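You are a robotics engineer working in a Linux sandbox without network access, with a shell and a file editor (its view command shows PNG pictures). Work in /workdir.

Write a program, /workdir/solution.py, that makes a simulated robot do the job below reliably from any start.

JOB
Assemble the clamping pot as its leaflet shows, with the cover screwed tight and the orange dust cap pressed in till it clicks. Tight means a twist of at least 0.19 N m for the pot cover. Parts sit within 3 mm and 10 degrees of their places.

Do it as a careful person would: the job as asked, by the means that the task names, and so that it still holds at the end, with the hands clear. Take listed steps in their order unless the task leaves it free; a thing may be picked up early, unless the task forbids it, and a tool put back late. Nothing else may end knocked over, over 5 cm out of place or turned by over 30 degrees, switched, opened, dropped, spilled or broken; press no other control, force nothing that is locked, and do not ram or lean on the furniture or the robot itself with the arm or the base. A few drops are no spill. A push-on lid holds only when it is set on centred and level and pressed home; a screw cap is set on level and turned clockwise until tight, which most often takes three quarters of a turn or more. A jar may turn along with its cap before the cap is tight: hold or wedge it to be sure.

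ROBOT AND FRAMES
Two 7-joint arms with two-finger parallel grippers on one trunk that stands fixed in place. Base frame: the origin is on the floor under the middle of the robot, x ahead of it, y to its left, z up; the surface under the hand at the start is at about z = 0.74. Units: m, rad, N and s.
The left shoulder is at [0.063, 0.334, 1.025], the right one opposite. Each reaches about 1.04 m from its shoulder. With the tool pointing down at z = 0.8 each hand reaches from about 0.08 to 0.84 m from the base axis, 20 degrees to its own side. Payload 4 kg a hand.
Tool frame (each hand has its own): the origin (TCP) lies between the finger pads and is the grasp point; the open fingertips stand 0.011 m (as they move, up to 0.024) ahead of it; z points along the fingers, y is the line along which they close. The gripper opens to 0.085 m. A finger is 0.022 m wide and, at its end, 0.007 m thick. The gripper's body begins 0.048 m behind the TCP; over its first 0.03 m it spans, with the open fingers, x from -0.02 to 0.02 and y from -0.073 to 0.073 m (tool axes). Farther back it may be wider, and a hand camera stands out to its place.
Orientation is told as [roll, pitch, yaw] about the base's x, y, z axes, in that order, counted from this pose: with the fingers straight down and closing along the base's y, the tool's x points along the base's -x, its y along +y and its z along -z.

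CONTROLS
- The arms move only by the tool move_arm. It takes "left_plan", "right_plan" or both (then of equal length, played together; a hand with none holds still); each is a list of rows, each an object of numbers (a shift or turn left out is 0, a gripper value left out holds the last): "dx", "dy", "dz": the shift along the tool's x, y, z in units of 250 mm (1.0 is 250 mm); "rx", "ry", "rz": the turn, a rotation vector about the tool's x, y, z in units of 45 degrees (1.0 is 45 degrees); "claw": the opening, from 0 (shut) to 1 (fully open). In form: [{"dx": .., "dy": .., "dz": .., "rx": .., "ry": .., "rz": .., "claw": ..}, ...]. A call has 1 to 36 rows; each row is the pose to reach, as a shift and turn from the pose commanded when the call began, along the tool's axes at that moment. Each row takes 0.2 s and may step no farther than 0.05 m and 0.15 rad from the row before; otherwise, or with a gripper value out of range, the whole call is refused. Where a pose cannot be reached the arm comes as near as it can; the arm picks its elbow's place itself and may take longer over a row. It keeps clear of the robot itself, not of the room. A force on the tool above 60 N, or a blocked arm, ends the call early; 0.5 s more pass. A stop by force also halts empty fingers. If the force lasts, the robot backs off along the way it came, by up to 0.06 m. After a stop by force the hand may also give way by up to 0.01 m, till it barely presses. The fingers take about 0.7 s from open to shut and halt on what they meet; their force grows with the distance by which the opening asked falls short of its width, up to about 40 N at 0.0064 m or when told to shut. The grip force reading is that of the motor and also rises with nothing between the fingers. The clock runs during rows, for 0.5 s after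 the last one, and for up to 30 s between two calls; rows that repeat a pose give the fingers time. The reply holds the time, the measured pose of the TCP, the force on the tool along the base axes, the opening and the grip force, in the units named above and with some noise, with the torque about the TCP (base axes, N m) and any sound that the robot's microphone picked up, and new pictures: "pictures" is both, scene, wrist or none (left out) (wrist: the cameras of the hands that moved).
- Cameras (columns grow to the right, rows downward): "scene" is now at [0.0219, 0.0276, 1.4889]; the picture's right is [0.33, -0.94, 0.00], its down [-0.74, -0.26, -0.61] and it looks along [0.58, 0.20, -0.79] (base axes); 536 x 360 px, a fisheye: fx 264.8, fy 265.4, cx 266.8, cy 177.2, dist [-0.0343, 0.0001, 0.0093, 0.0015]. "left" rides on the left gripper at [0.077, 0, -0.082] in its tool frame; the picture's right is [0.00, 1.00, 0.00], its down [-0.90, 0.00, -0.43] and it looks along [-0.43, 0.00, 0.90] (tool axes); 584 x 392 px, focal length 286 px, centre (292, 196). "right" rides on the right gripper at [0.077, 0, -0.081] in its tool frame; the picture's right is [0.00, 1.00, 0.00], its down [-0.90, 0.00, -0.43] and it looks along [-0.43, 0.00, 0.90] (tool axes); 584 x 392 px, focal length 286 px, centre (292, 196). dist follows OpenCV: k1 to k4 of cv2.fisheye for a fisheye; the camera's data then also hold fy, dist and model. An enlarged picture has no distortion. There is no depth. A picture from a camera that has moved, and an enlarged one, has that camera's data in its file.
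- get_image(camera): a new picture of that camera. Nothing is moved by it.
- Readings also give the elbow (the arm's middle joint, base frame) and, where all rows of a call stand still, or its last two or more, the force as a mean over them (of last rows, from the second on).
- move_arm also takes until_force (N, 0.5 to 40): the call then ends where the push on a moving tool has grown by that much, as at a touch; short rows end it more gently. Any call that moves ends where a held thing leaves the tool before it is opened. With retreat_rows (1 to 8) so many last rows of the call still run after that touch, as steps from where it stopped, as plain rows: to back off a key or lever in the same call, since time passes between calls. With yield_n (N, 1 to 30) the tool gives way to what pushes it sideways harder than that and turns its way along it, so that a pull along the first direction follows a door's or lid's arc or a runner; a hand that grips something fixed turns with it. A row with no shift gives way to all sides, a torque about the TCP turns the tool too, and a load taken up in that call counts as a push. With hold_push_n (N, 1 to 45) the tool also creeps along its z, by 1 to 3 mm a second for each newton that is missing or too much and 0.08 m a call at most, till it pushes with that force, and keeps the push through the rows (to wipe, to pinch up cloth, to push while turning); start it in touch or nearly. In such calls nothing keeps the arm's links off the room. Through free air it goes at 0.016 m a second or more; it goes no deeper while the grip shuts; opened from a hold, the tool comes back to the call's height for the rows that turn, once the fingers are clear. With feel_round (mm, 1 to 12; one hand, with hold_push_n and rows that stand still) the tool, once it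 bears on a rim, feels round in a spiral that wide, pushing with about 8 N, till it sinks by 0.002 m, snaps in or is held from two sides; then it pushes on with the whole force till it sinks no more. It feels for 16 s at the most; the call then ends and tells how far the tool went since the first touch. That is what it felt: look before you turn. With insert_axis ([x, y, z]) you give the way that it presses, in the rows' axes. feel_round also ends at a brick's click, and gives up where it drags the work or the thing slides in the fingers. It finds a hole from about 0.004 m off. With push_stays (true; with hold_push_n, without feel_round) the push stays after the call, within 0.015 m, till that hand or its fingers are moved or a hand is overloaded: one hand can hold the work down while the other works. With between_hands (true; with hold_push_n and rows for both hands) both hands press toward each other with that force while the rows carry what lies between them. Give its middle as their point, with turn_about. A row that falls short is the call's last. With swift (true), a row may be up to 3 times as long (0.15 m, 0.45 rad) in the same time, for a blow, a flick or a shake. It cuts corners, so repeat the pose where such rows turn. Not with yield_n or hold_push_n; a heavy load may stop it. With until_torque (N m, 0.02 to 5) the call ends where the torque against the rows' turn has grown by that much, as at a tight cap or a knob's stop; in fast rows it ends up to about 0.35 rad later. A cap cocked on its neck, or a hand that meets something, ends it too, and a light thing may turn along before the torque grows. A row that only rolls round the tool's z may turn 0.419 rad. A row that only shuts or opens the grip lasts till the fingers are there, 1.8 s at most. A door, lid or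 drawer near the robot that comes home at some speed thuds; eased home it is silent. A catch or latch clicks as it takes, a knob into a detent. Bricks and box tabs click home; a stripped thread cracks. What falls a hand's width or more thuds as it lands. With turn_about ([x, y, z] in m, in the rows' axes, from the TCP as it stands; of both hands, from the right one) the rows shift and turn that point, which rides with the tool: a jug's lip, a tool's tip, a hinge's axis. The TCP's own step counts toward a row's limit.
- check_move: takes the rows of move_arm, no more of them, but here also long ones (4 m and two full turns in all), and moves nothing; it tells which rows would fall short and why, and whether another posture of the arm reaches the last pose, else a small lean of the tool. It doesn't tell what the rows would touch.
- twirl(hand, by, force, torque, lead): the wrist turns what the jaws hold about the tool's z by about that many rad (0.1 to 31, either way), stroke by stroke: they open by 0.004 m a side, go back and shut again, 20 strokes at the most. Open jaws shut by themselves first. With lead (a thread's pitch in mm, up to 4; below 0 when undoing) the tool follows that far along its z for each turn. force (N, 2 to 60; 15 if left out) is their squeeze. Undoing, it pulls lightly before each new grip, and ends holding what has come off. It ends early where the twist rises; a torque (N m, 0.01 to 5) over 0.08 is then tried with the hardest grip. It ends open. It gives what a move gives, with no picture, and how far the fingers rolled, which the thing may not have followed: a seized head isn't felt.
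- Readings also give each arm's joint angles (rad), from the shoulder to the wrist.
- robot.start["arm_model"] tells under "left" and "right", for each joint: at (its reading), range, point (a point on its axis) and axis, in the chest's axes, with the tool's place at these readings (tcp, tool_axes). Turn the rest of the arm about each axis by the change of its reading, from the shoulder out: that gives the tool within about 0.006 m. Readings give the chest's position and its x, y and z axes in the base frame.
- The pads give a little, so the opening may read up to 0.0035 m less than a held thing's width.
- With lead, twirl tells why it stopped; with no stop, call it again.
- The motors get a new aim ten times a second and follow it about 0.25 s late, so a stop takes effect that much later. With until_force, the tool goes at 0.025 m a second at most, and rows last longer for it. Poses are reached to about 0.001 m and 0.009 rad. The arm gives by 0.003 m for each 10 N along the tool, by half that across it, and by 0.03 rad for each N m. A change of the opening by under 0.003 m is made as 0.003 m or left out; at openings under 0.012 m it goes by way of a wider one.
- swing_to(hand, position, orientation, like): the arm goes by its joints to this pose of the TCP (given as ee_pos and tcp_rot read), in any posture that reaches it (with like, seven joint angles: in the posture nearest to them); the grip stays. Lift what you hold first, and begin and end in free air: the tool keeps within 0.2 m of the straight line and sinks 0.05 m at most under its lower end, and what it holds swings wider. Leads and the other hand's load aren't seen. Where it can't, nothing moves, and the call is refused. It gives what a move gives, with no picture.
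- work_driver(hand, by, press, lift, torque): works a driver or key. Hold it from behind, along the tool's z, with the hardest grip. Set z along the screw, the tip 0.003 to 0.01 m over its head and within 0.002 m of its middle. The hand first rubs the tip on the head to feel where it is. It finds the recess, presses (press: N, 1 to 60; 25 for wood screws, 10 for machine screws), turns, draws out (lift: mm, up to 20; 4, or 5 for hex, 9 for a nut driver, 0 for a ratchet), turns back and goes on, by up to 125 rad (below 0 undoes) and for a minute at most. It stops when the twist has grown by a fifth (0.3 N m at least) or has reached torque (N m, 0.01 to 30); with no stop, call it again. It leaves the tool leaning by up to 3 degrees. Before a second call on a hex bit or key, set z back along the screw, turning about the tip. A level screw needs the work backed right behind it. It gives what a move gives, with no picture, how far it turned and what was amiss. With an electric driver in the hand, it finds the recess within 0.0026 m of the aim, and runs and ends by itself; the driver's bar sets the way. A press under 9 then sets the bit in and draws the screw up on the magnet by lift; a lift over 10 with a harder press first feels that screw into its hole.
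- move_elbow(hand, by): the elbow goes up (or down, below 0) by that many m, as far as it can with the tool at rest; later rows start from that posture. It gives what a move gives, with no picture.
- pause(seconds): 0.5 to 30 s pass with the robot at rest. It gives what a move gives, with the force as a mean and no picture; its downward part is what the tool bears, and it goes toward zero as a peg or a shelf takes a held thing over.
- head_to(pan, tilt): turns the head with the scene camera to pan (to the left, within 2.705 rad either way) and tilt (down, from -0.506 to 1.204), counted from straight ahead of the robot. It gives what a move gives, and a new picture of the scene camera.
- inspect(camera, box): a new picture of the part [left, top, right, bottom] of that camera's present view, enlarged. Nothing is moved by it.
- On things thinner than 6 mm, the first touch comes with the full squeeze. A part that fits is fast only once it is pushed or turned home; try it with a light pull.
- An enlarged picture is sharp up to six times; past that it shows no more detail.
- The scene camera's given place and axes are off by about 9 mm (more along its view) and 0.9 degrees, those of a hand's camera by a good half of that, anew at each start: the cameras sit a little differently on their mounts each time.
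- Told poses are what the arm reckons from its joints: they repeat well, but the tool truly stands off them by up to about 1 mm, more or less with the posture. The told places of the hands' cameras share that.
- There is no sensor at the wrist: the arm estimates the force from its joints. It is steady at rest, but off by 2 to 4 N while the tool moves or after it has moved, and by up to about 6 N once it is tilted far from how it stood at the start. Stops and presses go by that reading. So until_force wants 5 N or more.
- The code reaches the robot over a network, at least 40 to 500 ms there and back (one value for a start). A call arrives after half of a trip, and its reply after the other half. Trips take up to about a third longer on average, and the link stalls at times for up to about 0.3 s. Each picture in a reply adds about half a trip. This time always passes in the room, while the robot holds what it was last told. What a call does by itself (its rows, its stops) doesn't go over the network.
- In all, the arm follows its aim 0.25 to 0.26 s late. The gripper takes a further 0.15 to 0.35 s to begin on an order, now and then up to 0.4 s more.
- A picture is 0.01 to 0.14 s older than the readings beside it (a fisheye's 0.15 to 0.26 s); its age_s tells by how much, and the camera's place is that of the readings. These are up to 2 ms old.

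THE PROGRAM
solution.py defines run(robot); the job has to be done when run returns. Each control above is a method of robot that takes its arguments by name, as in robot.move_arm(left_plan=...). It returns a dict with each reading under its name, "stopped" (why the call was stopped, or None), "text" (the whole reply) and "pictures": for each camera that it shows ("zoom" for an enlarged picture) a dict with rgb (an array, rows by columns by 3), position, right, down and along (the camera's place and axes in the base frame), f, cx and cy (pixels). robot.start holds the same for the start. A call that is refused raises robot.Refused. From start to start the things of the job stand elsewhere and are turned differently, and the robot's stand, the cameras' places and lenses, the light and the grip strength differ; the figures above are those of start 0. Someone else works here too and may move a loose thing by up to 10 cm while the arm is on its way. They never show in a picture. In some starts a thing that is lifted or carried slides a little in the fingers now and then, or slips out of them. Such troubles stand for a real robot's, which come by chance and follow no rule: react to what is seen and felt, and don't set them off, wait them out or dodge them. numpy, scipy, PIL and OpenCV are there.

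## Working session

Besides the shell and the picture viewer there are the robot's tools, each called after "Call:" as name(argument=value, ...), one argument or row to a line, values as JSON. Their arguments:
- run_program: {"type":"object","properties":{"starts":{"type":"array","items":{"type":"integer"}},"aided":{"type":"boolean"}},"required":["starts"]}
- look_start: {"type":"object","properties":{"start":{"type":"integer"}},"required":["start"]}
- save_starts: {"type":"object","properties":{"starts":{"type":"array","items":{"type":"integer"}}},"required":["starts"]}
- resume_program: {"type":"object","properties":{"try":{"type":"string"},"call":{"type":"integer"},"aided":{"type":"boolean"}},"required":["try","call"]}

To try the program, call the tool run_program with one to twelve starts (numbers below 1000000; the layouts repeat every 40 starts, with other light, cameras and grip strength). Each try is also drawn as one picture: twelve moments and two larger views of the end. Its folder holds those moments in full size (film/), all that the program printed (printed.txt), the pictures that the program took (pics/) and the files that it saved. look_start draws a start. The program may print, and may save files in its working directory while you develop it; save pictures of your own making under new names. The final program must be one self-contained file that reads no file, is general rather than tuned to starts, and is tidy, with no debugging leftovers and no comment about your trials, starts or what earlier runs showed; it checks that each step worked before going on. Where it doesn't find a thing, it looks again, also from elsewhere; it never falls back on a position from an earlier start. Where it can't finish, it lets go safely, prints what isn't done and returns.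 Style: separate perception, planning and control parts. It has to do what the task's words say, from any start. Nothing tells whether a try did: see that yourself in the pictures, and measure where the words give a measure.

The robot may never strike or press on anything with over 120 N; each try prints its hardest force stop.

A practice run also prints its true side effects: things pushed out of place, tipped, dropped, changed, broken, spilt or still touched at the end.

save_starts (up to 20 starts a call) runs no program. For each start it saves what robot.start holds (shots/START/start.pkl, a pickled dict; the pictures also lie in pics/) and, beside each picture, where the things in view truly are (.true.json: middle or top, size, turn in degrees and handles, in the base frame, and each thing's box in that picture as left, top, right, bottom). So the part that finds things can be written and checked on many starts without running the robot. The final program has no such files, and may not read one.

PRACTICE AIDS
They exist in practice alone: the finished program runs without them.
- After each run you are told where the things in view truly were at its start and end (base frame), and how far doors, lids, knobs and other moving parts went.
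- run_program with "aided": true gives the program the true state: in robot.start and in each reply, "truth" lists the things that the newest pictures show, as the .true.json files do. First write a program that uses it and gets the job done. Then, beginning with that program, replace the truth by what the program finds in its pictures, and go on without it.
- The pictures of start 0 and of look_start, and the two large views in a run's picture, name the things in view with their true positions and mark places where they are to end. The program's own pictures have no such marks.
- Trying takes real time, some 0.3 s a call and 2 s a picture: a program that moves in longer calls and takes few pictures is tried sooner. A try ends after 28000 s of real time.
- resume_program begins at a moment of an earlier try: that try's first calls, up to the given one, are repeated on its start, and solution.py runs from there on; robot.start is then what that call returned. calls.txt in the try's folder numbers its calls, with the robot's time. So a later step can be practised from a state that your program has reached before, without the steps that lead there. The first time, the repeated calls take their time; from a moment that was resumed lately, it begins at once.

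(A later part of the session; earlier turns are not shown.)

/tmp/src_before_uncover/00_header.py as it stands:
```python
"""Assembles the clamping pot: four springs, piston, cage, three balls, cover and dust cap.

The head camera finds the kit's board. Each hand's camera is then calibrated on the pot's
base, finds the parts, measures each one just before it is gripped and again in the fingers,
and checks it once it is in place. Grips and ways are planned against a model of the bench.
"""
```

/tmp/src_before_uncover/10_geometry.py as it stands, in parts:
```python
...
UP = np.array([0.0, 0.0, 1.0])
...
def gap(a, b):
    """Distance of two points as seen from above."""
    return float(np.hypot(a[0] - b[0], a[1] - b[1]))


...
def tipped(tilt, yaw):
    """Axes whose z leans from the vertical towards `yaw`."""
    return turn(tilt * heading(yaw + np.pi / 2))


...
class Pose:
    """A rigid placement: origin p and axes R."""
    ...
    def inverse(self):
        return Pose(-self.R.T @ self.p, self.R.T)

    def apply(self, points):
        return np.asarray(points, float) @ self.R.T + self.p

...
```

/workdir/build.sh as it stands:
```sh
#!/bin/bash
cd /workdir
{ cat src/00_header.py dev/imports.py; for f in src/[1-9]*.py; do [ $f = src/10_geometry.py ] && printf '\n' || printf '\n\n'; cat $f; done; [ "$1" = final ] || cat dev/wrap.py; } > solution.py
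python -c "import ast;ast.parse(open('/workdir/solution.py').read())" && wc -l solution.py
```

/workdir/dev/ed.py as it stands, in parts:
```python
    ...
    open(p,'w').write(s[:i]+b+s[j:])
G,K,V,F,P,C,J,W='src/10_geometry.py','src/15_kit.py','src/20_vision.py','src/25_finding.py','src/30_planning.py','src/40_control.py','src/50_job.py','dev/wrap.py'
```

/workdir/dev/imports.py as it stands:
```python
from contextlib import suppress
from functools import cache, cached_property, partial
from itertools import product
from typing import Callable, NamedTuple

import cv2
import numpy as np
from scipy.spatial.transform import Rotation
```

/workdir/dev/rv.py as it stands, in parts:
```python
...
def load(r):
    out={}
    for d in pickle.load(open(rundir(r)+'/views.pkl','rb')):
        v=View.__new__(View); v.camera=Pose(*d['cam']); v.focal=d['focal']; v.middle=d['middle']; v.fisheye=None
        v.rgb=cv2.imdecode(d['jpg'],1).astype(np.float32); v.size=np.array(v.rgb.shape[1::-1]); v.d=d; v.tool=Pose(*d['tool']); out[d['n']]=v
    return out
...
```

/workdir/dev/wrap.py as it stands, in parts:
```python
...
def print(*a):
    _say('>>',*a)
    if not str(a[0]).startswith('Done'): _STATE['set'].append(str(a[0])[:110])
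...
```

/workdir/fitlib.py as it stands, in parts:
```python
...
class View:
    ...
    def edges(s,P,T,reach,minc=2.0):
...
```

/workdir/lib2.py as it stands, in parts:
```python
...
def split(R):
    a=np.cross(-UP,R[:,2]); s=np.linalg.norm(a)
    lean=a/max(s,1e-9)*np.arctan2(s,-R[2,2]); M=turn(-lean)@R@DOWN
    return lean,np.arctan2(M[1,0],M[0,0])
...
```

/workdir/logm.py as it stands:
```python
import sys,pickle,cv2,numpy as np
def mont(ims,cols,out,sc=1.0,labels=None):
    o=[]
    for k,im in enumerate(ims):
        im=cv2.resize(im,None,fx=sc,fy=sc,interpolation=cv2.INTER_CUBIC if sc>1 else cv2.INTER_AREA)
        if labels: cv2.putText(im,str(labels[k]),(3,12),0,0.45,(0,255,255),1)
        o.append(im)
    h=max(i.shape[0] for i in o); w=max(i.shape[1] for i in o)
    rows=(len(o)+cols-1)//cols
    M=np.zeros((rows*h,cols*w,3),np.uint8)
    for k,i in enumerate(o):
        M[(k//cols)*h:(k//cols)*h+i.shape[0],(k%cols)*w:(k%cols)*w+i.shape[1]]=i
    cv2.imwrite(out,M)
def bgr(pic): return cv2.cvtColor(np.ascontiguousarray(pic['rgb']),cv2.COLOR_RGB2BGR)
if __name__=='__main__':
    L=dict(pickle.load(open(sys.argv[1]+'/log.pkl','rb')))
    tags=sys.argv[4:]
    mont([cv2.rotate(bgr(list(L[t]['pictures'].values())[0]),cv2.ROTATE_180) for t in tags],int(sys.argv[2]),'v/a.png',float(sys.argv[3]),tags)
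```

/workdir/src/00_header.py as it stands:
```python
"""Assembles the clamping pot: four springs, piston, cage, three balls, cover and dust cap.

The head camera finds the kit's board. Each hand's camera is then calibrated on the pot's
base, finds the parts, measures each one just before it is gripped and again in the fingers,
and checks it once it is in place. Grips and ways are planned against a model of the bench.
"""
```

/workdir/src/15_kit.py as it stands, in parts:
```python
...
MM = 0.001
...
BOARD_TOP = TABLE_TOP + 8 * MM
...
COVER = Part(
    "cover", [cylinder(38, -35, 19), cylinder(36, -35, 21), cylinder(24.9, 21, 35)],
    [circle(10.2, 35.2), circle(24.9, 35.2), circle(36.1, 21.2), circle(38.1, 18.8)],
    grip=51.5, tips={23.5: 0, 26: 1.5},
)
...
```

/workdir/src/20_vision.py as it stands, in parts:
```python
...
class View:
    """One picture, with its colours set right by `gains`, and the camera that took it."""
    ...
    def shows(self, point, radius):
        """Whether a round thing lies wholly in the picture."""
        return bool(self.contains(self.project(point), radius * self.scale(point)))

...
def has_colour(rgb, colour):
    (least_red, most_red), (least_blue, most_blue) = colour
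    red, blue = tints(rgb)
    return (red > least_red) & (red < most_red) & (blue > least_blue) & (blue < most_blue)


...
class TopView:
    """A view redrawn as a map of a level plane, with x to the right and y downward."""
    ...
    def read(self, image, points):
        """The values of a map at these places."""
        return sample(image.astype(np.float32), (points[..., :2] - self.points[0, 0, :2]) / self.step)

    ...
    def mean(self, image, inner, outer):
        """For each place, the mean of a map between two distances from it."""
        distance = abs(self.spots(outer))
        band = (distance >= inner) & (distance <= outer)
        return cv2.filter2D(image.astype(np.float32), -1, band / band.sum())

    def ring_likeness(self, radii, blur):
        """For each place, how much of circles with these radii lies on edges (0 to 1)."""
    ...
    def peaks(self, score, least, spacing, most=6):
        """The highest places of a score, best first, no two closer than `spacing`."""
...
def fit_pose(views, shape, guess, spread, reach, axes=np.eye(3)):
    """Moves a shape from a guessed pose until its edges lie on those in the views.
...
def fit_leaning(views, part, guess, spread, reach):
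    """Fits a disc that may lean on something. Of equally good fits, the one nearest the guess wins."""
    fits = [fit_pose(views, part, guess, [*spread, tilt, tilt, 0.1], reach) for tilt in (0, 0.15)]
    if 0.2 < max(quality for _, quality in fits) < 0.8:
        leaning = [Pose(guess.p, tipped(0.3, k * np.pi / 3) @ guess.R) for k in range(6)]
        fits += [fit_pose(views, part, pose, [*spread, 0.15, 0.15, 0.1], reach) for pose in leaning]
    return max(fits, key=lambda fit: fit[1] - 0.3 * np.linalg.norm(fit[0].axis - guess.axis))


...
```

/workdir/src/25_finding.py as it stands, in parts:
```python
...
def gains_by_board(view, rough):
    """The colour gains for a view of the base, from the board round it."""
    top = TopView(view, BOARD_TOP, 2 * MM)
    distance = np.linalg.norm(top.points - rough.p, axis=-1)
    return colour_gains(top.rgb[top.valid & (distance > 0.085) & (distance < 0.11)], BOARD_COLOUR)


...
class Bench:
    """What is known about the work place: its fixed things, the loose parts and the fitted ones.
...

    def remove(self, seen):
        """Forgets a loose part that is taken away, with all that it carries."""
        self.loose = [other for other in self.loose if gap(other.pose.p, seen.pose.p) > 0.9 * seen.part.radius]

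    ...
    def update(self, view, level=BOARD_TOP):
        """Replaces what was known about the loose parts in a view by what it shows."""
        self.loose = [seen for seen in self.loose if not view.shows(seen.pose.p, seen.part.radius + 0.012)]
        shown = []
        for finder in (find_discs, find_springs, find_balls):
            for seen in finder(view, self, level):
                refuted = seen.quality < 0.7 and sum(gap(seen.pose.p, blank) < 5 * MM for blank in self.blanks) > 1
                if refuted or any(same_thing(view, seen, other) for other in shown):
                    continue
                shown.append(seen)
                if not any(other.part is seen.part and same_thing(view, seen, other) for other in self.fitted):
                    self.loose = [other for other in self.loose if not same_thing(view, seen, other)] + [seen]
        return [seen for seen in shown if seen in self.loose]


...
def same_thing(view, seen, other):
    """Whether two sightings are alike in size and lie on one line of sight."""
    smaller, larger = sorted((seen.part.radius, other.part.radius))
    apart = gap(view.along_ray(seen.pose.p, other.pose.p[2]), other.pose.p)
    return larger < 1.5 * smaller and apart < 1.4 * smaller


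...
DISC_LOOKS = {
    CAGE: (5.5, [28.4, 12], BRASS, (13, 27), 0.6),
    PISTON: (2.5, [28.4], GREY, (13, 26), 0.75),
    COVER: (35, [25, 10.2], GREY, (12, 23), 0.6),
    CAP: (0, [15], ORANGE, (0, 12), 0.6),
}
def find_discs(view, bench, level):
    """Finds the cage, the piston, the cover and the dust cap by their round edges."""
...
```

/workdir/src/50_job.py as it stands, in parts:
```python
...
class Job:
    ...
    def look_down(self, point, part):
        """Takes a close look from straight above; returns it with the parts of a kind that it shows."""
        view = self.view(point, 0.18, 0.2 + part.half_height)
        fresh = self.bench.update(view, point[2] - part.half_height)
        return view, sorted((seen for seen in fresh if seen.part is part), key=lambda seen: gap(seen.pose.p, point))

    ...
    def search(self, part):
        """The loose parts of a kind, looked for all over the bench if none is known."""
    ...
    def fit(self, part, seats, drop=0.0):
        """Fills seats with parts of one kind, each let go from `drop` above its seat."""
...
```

View /workdir/v/a.png

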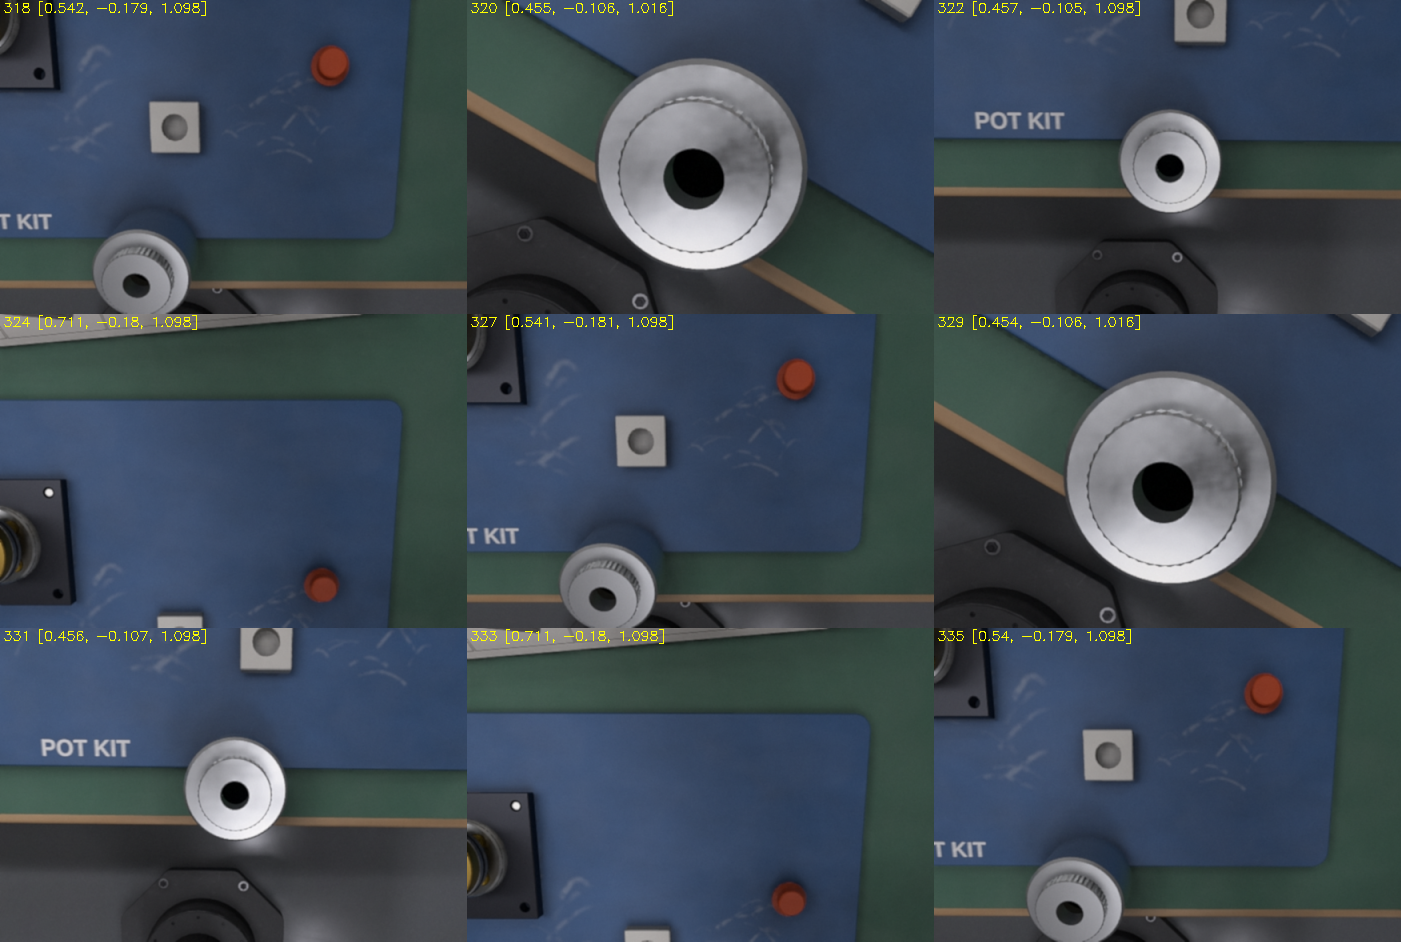

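```bash
cd /workdir && sed -n '/^class TopView/,/^class Match/p' src/20_vision.py; cat > dev/t_cov.py <<'E'
exec(open('/workdir/dev/rv.py').read().split("if __name__")[0])
import json
D='runs/079_start326/pics/'; base=Pose([.65,.02,.748])
def get(f,g=1.0):
    d=json.load(open(f[:-3]+'json')); d['rgb']=cv2.imread(f)[...,::-1]; return View(d,g)
F=sorted(glob.glob(D+'*_zoom.png')); g=gains_by_board(get(F[0]),base); print('gains',g)
for f in F:
    v=get(f,g)
    if int(f[-12:-9])<250 or not v.shows(np.array([.455,-.107,.81]),.02) or int(f[-12:-9])>330: continue
    part=COVER; face,radii,colour,band,least=DISC_LOOKS[part]; level=BOARD_TOP
    top=TopView(v,level+part.half_height+face*MM,.8*MM)
    t=top.mean(has_colour(top.rgb,colour),*np.multiply(band,MM)); sc=top.ring_likeness(np.multiply(radii,MM),1.5*MM)
    out=[]
    for p in top.peaks(sc,.05,part.radius,most=1):
        pose,q=fit_leaning([v],part,Pose(p-UP*face*MM),[6*MM,6*MM,8*MM],4*MM)
        out.append('at %s ring %.2f (%s) tint %.2f -> q %.2f tilt %.2f z %.3f'%(p[:2].round(3),top.read(sc,p),[round(float(top.read(top.ring_likeness([r*MM],1.5*MM),p)),2) for r in radii],top.read(t,p),q,pose.tilt,pose.p[2]))
    print(f[-12:-9],v.camera.p.round(3),*out)
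E
python dev/t_cov.py
```

```text
class TopView:
    """A view redrawn as a map of a level plane, with x to the right and y downward."""

    def __init__(self, view, z, step, bounds=None):
        if bounds is None:
            corners = [view.ground_point(view.size * (corner + 1) / 2, z)[:2] for corner in CORNERS]
            corners = np.clip(corners, view.camera.p[:2] - 0.45, view.camera.p[:2] + 0.45)
            bounds = corners.min(0), corners.max(0)
        x, y = np.meshgrid(*(np.arange(low, high, step) for low, high in zip(*bounds)))
        self.step, self.points = step, np.stack([x, y, np.full_like(x, z)], axis=-1)
        pixels = view.project(self.points)
        self.valid = view.contains(pixels)
        self.rgb = sample(view.rgb, pixels)

    def read(self, image, points):
        """The values of a map at these places."""
        return sample(image.astype(np.float32), (points[..., :2] - self.points[0, 0, :2]) / self.step)

    def spots(self, radius):
        """Offsets (m, as complex numbers) of the pixels round a place."""
        reach = int(radius / self.step) + 2
        line = np.arange(-reach, reach + 1) * self.step
        return line + 1j * line[:, None]

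    def mean(self, image, inner, outer):
        """For each place, the mean of a map between two distances from it."""
        distance = abs(self.spots(outer))
        band = (distance >= inner) & (distance <= outer)
        return cv2.filter2D(image.astype(np.float32), -1, band / band.sum())

    def ring_likeness(self, radii, blur):
        """For each place, how much of circles with these radii lies on edges (0 to 1)."""
        tones = cv2.GaussianBlur(self.rgb, (0, 0), 0.8)
        slope = cv2.Sobel(tones, -1, 1, 0) + 1j * cv2.Sobel(tones, -1, 0, 1)
        field = (slope**2).sum(-1) * self.valid
        size = cv2.GaussianBlur(abs(field), (0, 0), blur / self.step) + 40.0**2
        spots = self.spots(max(radii))
        band = sum(np.exp(-((abs(spots) - radius) / self.step) ** 2) for radius in radii)
        rings = band / band.sum() * np.exp(2j * np.angle(spots))
        return sum(
            cv2.filter2D(cv2.GaussianBlur(part(field), (0, 0), blur / self.step) / size, -1, part(rings))
            for part in (np.real, np.imag)
        )

    def peaks(self, score, least, spacing, most=6):
        """The highest places of a score, best first, no two closer than `spacing`."""
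        score, found = np.where(self.valid, score, 0).astype(np.float32), []
        while len(found) < most and score.max() > least:
            row, column = np.unravel_index(score.argmax(), score.shape)
            found.append(self.points[row, column])
            cv2.circle(score, (int(column), int(row)), int(spacing / self.step), 0, -1)
        return found


class Match(NamedTuple):
gains [0.9932705  1.         0.97000815]Traceback (most recent call last):
  File "/workdir/dev/t_cov.py", line 16, in <module>
    out.append('at %s ring %.2f (%s) tint %.2f -> q %.2f tilt %.2f z %.3f'%(p[:2].round(3),top.read(sc,p),[round(float(top.read(top.ring_likeness([r*MM],1.5*MM),p)),2) for r in radii],top.read(t,p),q,pose.tilt,pose.p[2]))
                                                                                           ~~~~~~~~^^^^^^
  File "/workdir/src/20_vision.py", line 114, in read
    return sample(image.astype(np.float32), (points[..., :2] - self.points[0, 0, :2]) / self.step)
  File "/workdir/src/20_vision.py", line 67, in sample
    return cv2.remap(image, pixels.astype(np.float32), None, cv2.INTER_LINEAR, None, cv2.BORDER_REPLICATE)
           ~~~~~~~~~^^^^^^^^^^^^^^^^^^^^^^^^^^^^^^^^^^^^^^^^^^^^^^^^^^^^^^^^^^^^^^^^^^^^^^^^^^^^^^^^^^^^^^
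cv2.error: OpenCV(4.12.0) /io/opencv/modules/imgproc/src/imgwarp.cpp:1821: error: (-215:Assertion failed) ((map1.type() == CV_32FC2 || map1.type() == CV_16SC2) && map2.empty()) || (map1.type() == CV_32FC1 && map2.type() == CV_32FC1) in function 'remap'
```

```bash
cd /workdir && sed -i 's/top.read(sc,p)/rd(sc)/; s/float(top.read(top.ring_likeness(\[r\*MM\],1.5\*MM),p))/rd(top.ring_likeness([r*MM],1.5*MM))/; s/top.read(t,p)/rd(t)/; s/^        pose,q=fit_leaning/        rd=lambda im:float(top.read(im,p[None,None])[0,0])\n        pose,q=fit_leaning/' dev/t_cov.py && python dev/t_cov.py
```

```text
gains [0.9932705  1.         0.97000815]
292 [ 0.458 -0.107  1.016] at [ 0.447 -0.103] ring 0.91 ([0.9, 0.94]) tint 1.00 -> q 0.63 tilt 0.05 z 0.778
294 [ 0.496 -0.168  0.945] at [ 0.45  -0.104] ring 0.57 ([0.46, 0.85]) tint 1.00 -> q 0.72 tilt 0.15 z 0.781
305 [ 0.448 -0.107  1.098] at [ 0.445 -0.1  ] ring 0.83 ([0.78, 0.94]) tint 1.00 -> q 0.72 tilt 0.12 z 0.779
307 [ 0.452 -0.107  1.008] at [ 0.441 -0.102] ring 0.77 ([0.72, 0.89]) tint 1.00 -> q 0.55 tilt 0.04 z 0.778
309 [ 0.452 -0.107  1.098] at [ 0.445 -0.1  ] ring 0.82 ([0.77, 0.93]) tint 1.00 -> q 0.57 tilt 0.06 z 0.772
312 [ 0.452 -0.107  1.008] at [ 0.441 -0.102] ring 0.77 ([0.72, 0.89]) tint 1.00 -> q 0.56 tilt 0.04 z 0.778
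314 [ 0.452 -0.108  1.098] at [ 0.444 -0.1  ] ring 0.81 ([0.76, 0.93]) tint 1.00 -> q 0.59 tilt 0.06 z 0.772
318 [ 0.542 -0.179  1.098] at [ 0.445 -0.099] ring 0.70 ([0.62, 0.89]) tint 1.00 -> q 0.85 tilt 0.16 z 0.779
320 [ 0.455 -0.106  1.016] at [ 0.441 -0.102] ring 0.77 ([0.72, 0.9]) tint 1.00 -> q 0.55 tilt 0.04 z 0.778
322 [ 0.457 -0.105  1.098] at [ 0.444 -0.1  ] ring 0.82 ([0.78, 0.91]) tint 1.00 -> q 0.51 tilt 0.00 z 0.777
327 [ 0.541 -0.181  1.098] at [ 0.445 -0.099] ring 0.70 ([0.61, 0.89]) tint 1.00 -> q 0.87 tilt 0.16 z 0.779
329 [ 0.454 -0.106  1.016] at [ 0.441 -0.102] ring 0.76 ([0.7, 0.91]) tint 1.00 -> q 0.57 tilt 0.04 z 0.778
```

```bash
cd /workdir && cat > dev/t_cov2.py <<'E'
src=open('/workdir/dev/t_cov.py').read().split("for f in F:")[0]; exec(src)
def variant(tilts):
    def fl(views, part, guess, spread, reach):
        fits = [fit_pose(views, part, guess, [*spread, tilt, tilt, 0.1], reach) for tilt in (0, 0.15)]
        if 0.2 < max(quality for _, quality in fits) < 0.8:
            pivot=Pose(part.edges[0].mean(0))
            leaning = [Pose((guess@pivot).p, tipped(t, k * np.pi / 3) @ guess.R)@pivot.inverse() for t in tilts for k in range(6)]
            fits += [fit_pose(views, part, pose, [*spread, 0.15, 0.15, 0.1], reach) for pose in leaning]
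        return max(fits, key=lambda fit: fit[1] - 0.3 * np.linalg.norm(fit[0].axis - guess.axis))
    return fl
for f in F:
    v=get(f,g)
    if int(f[-12:-9])<250 or not v.shows(np.array([.455,-.107,.81]),.02) or int(f[-12:-9])>330: continue
    part=COVER; face,radii,colour,band,least=DISC_LOOKS[part]; level=BOARD_TOP
    top=TopView(v,level+part.half_height+face*MM,.8*MM); p=top.peaks(top.ring_likeness(np.multiply(radii,MM),1.5*MM),.05,part.radius,most=1)[0]
    out=[]
    for fl in (fit_leaning,variant([.3]),variant([.15]),variant([.15,.3])):
        pose,q=fl([v],part,Pose(p-UP*face*MM),[6*MM,6*MM,8*MM],4*MM); out.append('q%.2f t%.2f x%.3f |'%(q,pose.tilt,pose.p[0]))
    print(f[-12:-9],*out)
E
python dev/t_cov2.py
```

```text
gains [0.9932705  1.         0.97000815]
292 q0.63 t0.05 x0.450 | q1.00 t0.17 x0.454 | q1.00 t0.17 x0.454 | q1.00 t0.17 x0.454 |
294 q0.72 t0.15 x0.453 | q0.91 t0.17 x0.454 | q0.91 t0.17 x0.454 | q0.91 t0.17 x0.454 |
305 q0.72 t0.12 x0.450 | q0.72 t0.12 x0.450 | q0.76 t0.16 x0.450 | q0.76 t0.16 x0.450 |
307 q0.55 t0.04 x0.443 | q0.94 t0.16 x0.447 | q0.95 t0.16 x0.447 | q0.95 t0.16 x0.447 |
309 q0.57 t0.06 x0.447 | q0.72 t0.18 x0.451 | q0.71 t0.16 x0.450 | q0.72 t0.18 x0.451 |
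312 q0.56 t0.04 x0.443 | q0.95 t0.16 x0.447 | q0.95 t0.16 x0.447 | q0.95 t0.16 x0.447 |
314 q0.59 t0.06 x0.447 | q0.71 t0.16 x0.450 | q0.72 t0.18 x0.451 | q0.72 t0.18 x0.451 |
318 q0.85 t0.16 x0.451 | q0.85 t0.16 x0.451 | q0.85 t0.16 x0.451 | q0.85 t0.16 x0.451 |
320 q0.55 t0.04 x0.443 | q0.94 t0.16 x0.447 | q0.93 t0.16 x0.447 | q0.94 t0.16 x0.447 |
322 q0.51 t0.00 x0.445 | q0.71 t0.17 x0.451 | q0.69 t0.16 x0.451 | q0.71 t0.17 x0.451 |
327 q0.87 t0.16 x0.450 | q0.87 t0.16 x0.450 | q0.87 t0.16 x0.450 | q0.87 t0.16 x0.450 |
329 q0.57 t0.04 x0.443 | q0.92 t0.16 x0.447 | q0.92 t0.15 x0.447 | q0.92 t0.15 x0.447 |
```

```bash
cd /workdir && python - <<'E'
def sub(f,a,b):
    s=open(f).read(); assert s.count(a)==1,(f,a,s.count(a)); open(f,'w').write(s.replace(a,b))
sub('src/20_vision.py','''        leaning = [Pose(guess.p, tipped(0.3, k * np.pi / 3) @ guess.R) for k in range(6)]
''','''        pivot = Pose(part.edges[0].mean(0))
        leaning = [Pose(guess.apply(pivot.p), tipped(0.3, k * np.pi / 3) @ guess.R) @ pivot.inverse() for k in range(6)]
''')
sub('src/25_finding.py','''    def remove(self, seen):
''','''    def blanks_at(self, point):
        """How many close looks at about this place didn't bear out a sighting."""
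        return sum(gap(point, blank) < 5 * MM for blank in self.blanks)

    def remove(self, seen):
''')
sub('src/25_finding.py','''seen.quality < 0.7 and sum(gap(seen.pose.p, blank) < 5 * MM for blank in self.blanks) > 1''','''seen.quality < 0.7 and self.blanks_at(seen.pose.p) > 1''')
sub('src/50_job.py','''        """Takes a close look from straight above; returns it with the parts of a kind that it shows."""
        view = self.view(point, 0.18, 0.2 + part.half_height)
''','''        """Takes a close look from above; returns it with the parts of a kind that it shows.

        Where looks from straight above came to nothing, it looks aslant.
        """
        aslant = 0.15 * min(self.bench.blanks_at(point), 2)
        view = self.view(point, 0.18, 0.2 + part.half_height, pitch=0.25 - aslant)
''')
E
cat > dev/t_disc.py <<'E'
"""old against new fit_leaning on stored views"""
exec(open('/workdir/dev/rv.py').read().split("if __name__")[0])
from multiprocessing import Pool
import re
new=fit_leaning
def old(views, part, guess, spread, reach):
    fits = [fit_pose(views, part, guess, [*spread, tilt, tilt, 0.1], reach) for tilt in (0, 0.15)]
    if 0.2 < max(quality for _, quality in fits) < 0.8:
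        leaning = [Pose(guess.p, tipped(0.3, k * np.pi / 3) @ guess.R) for k in range(6)]
        fits += [fit_pose(views, part, pose, [*spread, 0.15, 0.15, 0.1], reach) for pose in leaning]
    return max(fits, key=lambda fit: fit[1] - 0.3 * np.linalg.norm(fit[0].axis - guess.axis))
def one(f):
    global fit_leaning
    L=open(f).read(); V=load(f[:-8]); out=[]; n_all=0
    m=re.search(r' cal .*\] \[([\d.]+), ([-\d.]+), 748',L); base=Pose([float(m[1])*MM,float(m[2])*MM,.748])
    for n in sorted({int(x) for x in re.findall(r'#(\d+)   see',L)}):
        v=V[n]; discs=[p for a,p,R in v.d['items'] if a in('cage','piston','cover','dust cap')]
        if not discs or any(gap(p,base.p)<.02 for p in discs): continue
        R=[]
        for fit_leaning in (old,new):
            S=[]
            for s in find_discs(v,Bench(base,[]),BOARD_TOP):
                if not any(same_thing(v,s,o) for o in S): S.append(s)
            R.append({s.part.name:s for s in S})
        n_all+=len(R[0])
        for k in set(R[0])|set(R[1]):
            a,b=R[0].get(k),R[1].get(k); d=lambda s:s and 'q%.2f t%.2f z%.0f'%(s.quality,s.pose.tilt,(s.pose.p[2]-.748)/MM)
            if not a or not b or gap(a.pose.p,b.pose.p)>1.5*MM or abs(a.pose.tilt-b.pose.tilt)>.06: out.append('%s #%d cam%.0f %s: %s -> %s'%(f.split('/')[3],n,(v.camera.p[2]-.748)/MM,k,d(a),d(b)))
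    return n_all,out
if __name__=='__main__':
    with Pool(2) as P: R=P.map(one,sorted(glob.glob('/workdir/runs/05[2-6]*/log.txt')),1)
    print(len(R),'runs',sum(r[0] for r in R),'sightings'); print(*[x for r in R for x in r[1]],sep='\n')
E
time OMP_NUM_THREADS=1 timeout 570 python dev/t_disc.py
```

```text
multiprocessing.pool.RemoteTraceback: 
"""
Traceback (most recent call last):
  File "/workdir/dev/t_disc.py", line 15, in one
    m=re.search(r' cal .*\] \[([\d.]+), ([-\d.]+), 748',L); base=Pose([float(m[1])*MM,float(m[2])*MM,.748])
                                                                             ~^^^
TypeError: 'NoneType' object is not subscriptable
"""

The above exception was the direct cause of the following exception:

Traceback (most recent call last):
  File "/workdir/dev/t_disc.py", line 31, in <module>
    with Pool(2) as P: R=P.map(one,sorted(glob.glob('/workdir/runs/05[2-6]*/log.txt')),1)
                         ~~~~~^^^^^^^^^^^^^^^^^^^^^^^^^^^^^^^^^^^^^^^^^^^^^^^^^^^^^^^^^^^
TypeError: 'NoneType' object is not subscriptable

real	3m30.046s
user	6m40.332s
sys	0m8.442s
```

```bash
cd /workdir && python - <<'E'
s=open('dev/t_disc.py').read()
s=s.replace("748',L); base=","748',L)\n    if not m: return 0,[]\n    base=")
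open('dev/t_disc.py','w').write(s)
E
time OMP_NUM_THREADS=1 timeout 570 python dev/t_disc.py
```

```text
49 runs 519 sightings
052_start212 #263 cam352 dust cap: q0.75 t0.00 z11 -> q0.81 t0.10 z10
054_start215 #17 cam348 dust cap: q0.77 t0.03 z11 -> q0.81 t0.10 z10
055_start234 #19 cam348 dust cap: q0.82 t0.10 z10 -> q0.79 t0.02 z11
056_start241 #17 cam357 dust cap: q0.72 t0.30 z10 -> q0.67 t0.22 z11
056_start241 #21 cam358 dust cap: q0.65 t0.14 z12 -> q0.69 t0.21 z13
real	3m27.326s
user	6m32.664s
sys	0m12.110s
```

```bash
cd /workdir && ./build.sh && ls -d runs/*_start5 runs/*_start45 runs/*_start205 runs/*_start245 2>/dev/null | tr '\n' ' '; for f in dev/e[0-9]*.py; do echo "$f: $(grep -m1 -i '#\|"""' $f | cut -c1-110)"; done
```

```text
2208 solution.py
runs/011_start5 runs/015_start5 runs/016_start5 runs/019_start5 runs/020_start5 runs/021_start5 runs/035_start5 runs/036_start5 runs/037_start5 runs/038_start5 runs/039_start5 runs/040_start5 runs/041_start5 runs/042_start5 runs/043_start45 runs/044_start45 runs/045_start5 runs/046_start5 runs/047_start5 runs/048_start5 runs/050_start5 runs/051_start5 dev/e1.py: 
dev/e10.py: 
dev/e11.py: 
dev/e12.py:         def T(yaw,s,z): # lowest corner z mm over the rack top, s mm beyond the ball
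dev/e13.py: 
dev/e14.py: 
dev/e15.py: 
dev/e16.py: 
dev/e17.py: 
dev/e2.py: 
dev/e3.py: 
dev/e4.py: 
dev/e5.py:         return '#%d ball%s w%.1f g%.0f tipz%.1f F%s'%(_STATE['n'],_r(t['centre']-off-hole),arm.width*1000,arm.
dev/e6.py: 
dev/e7.py:     # inner edge over the side of the rack
dev/e8.py: 
dev/e9.py: 
```

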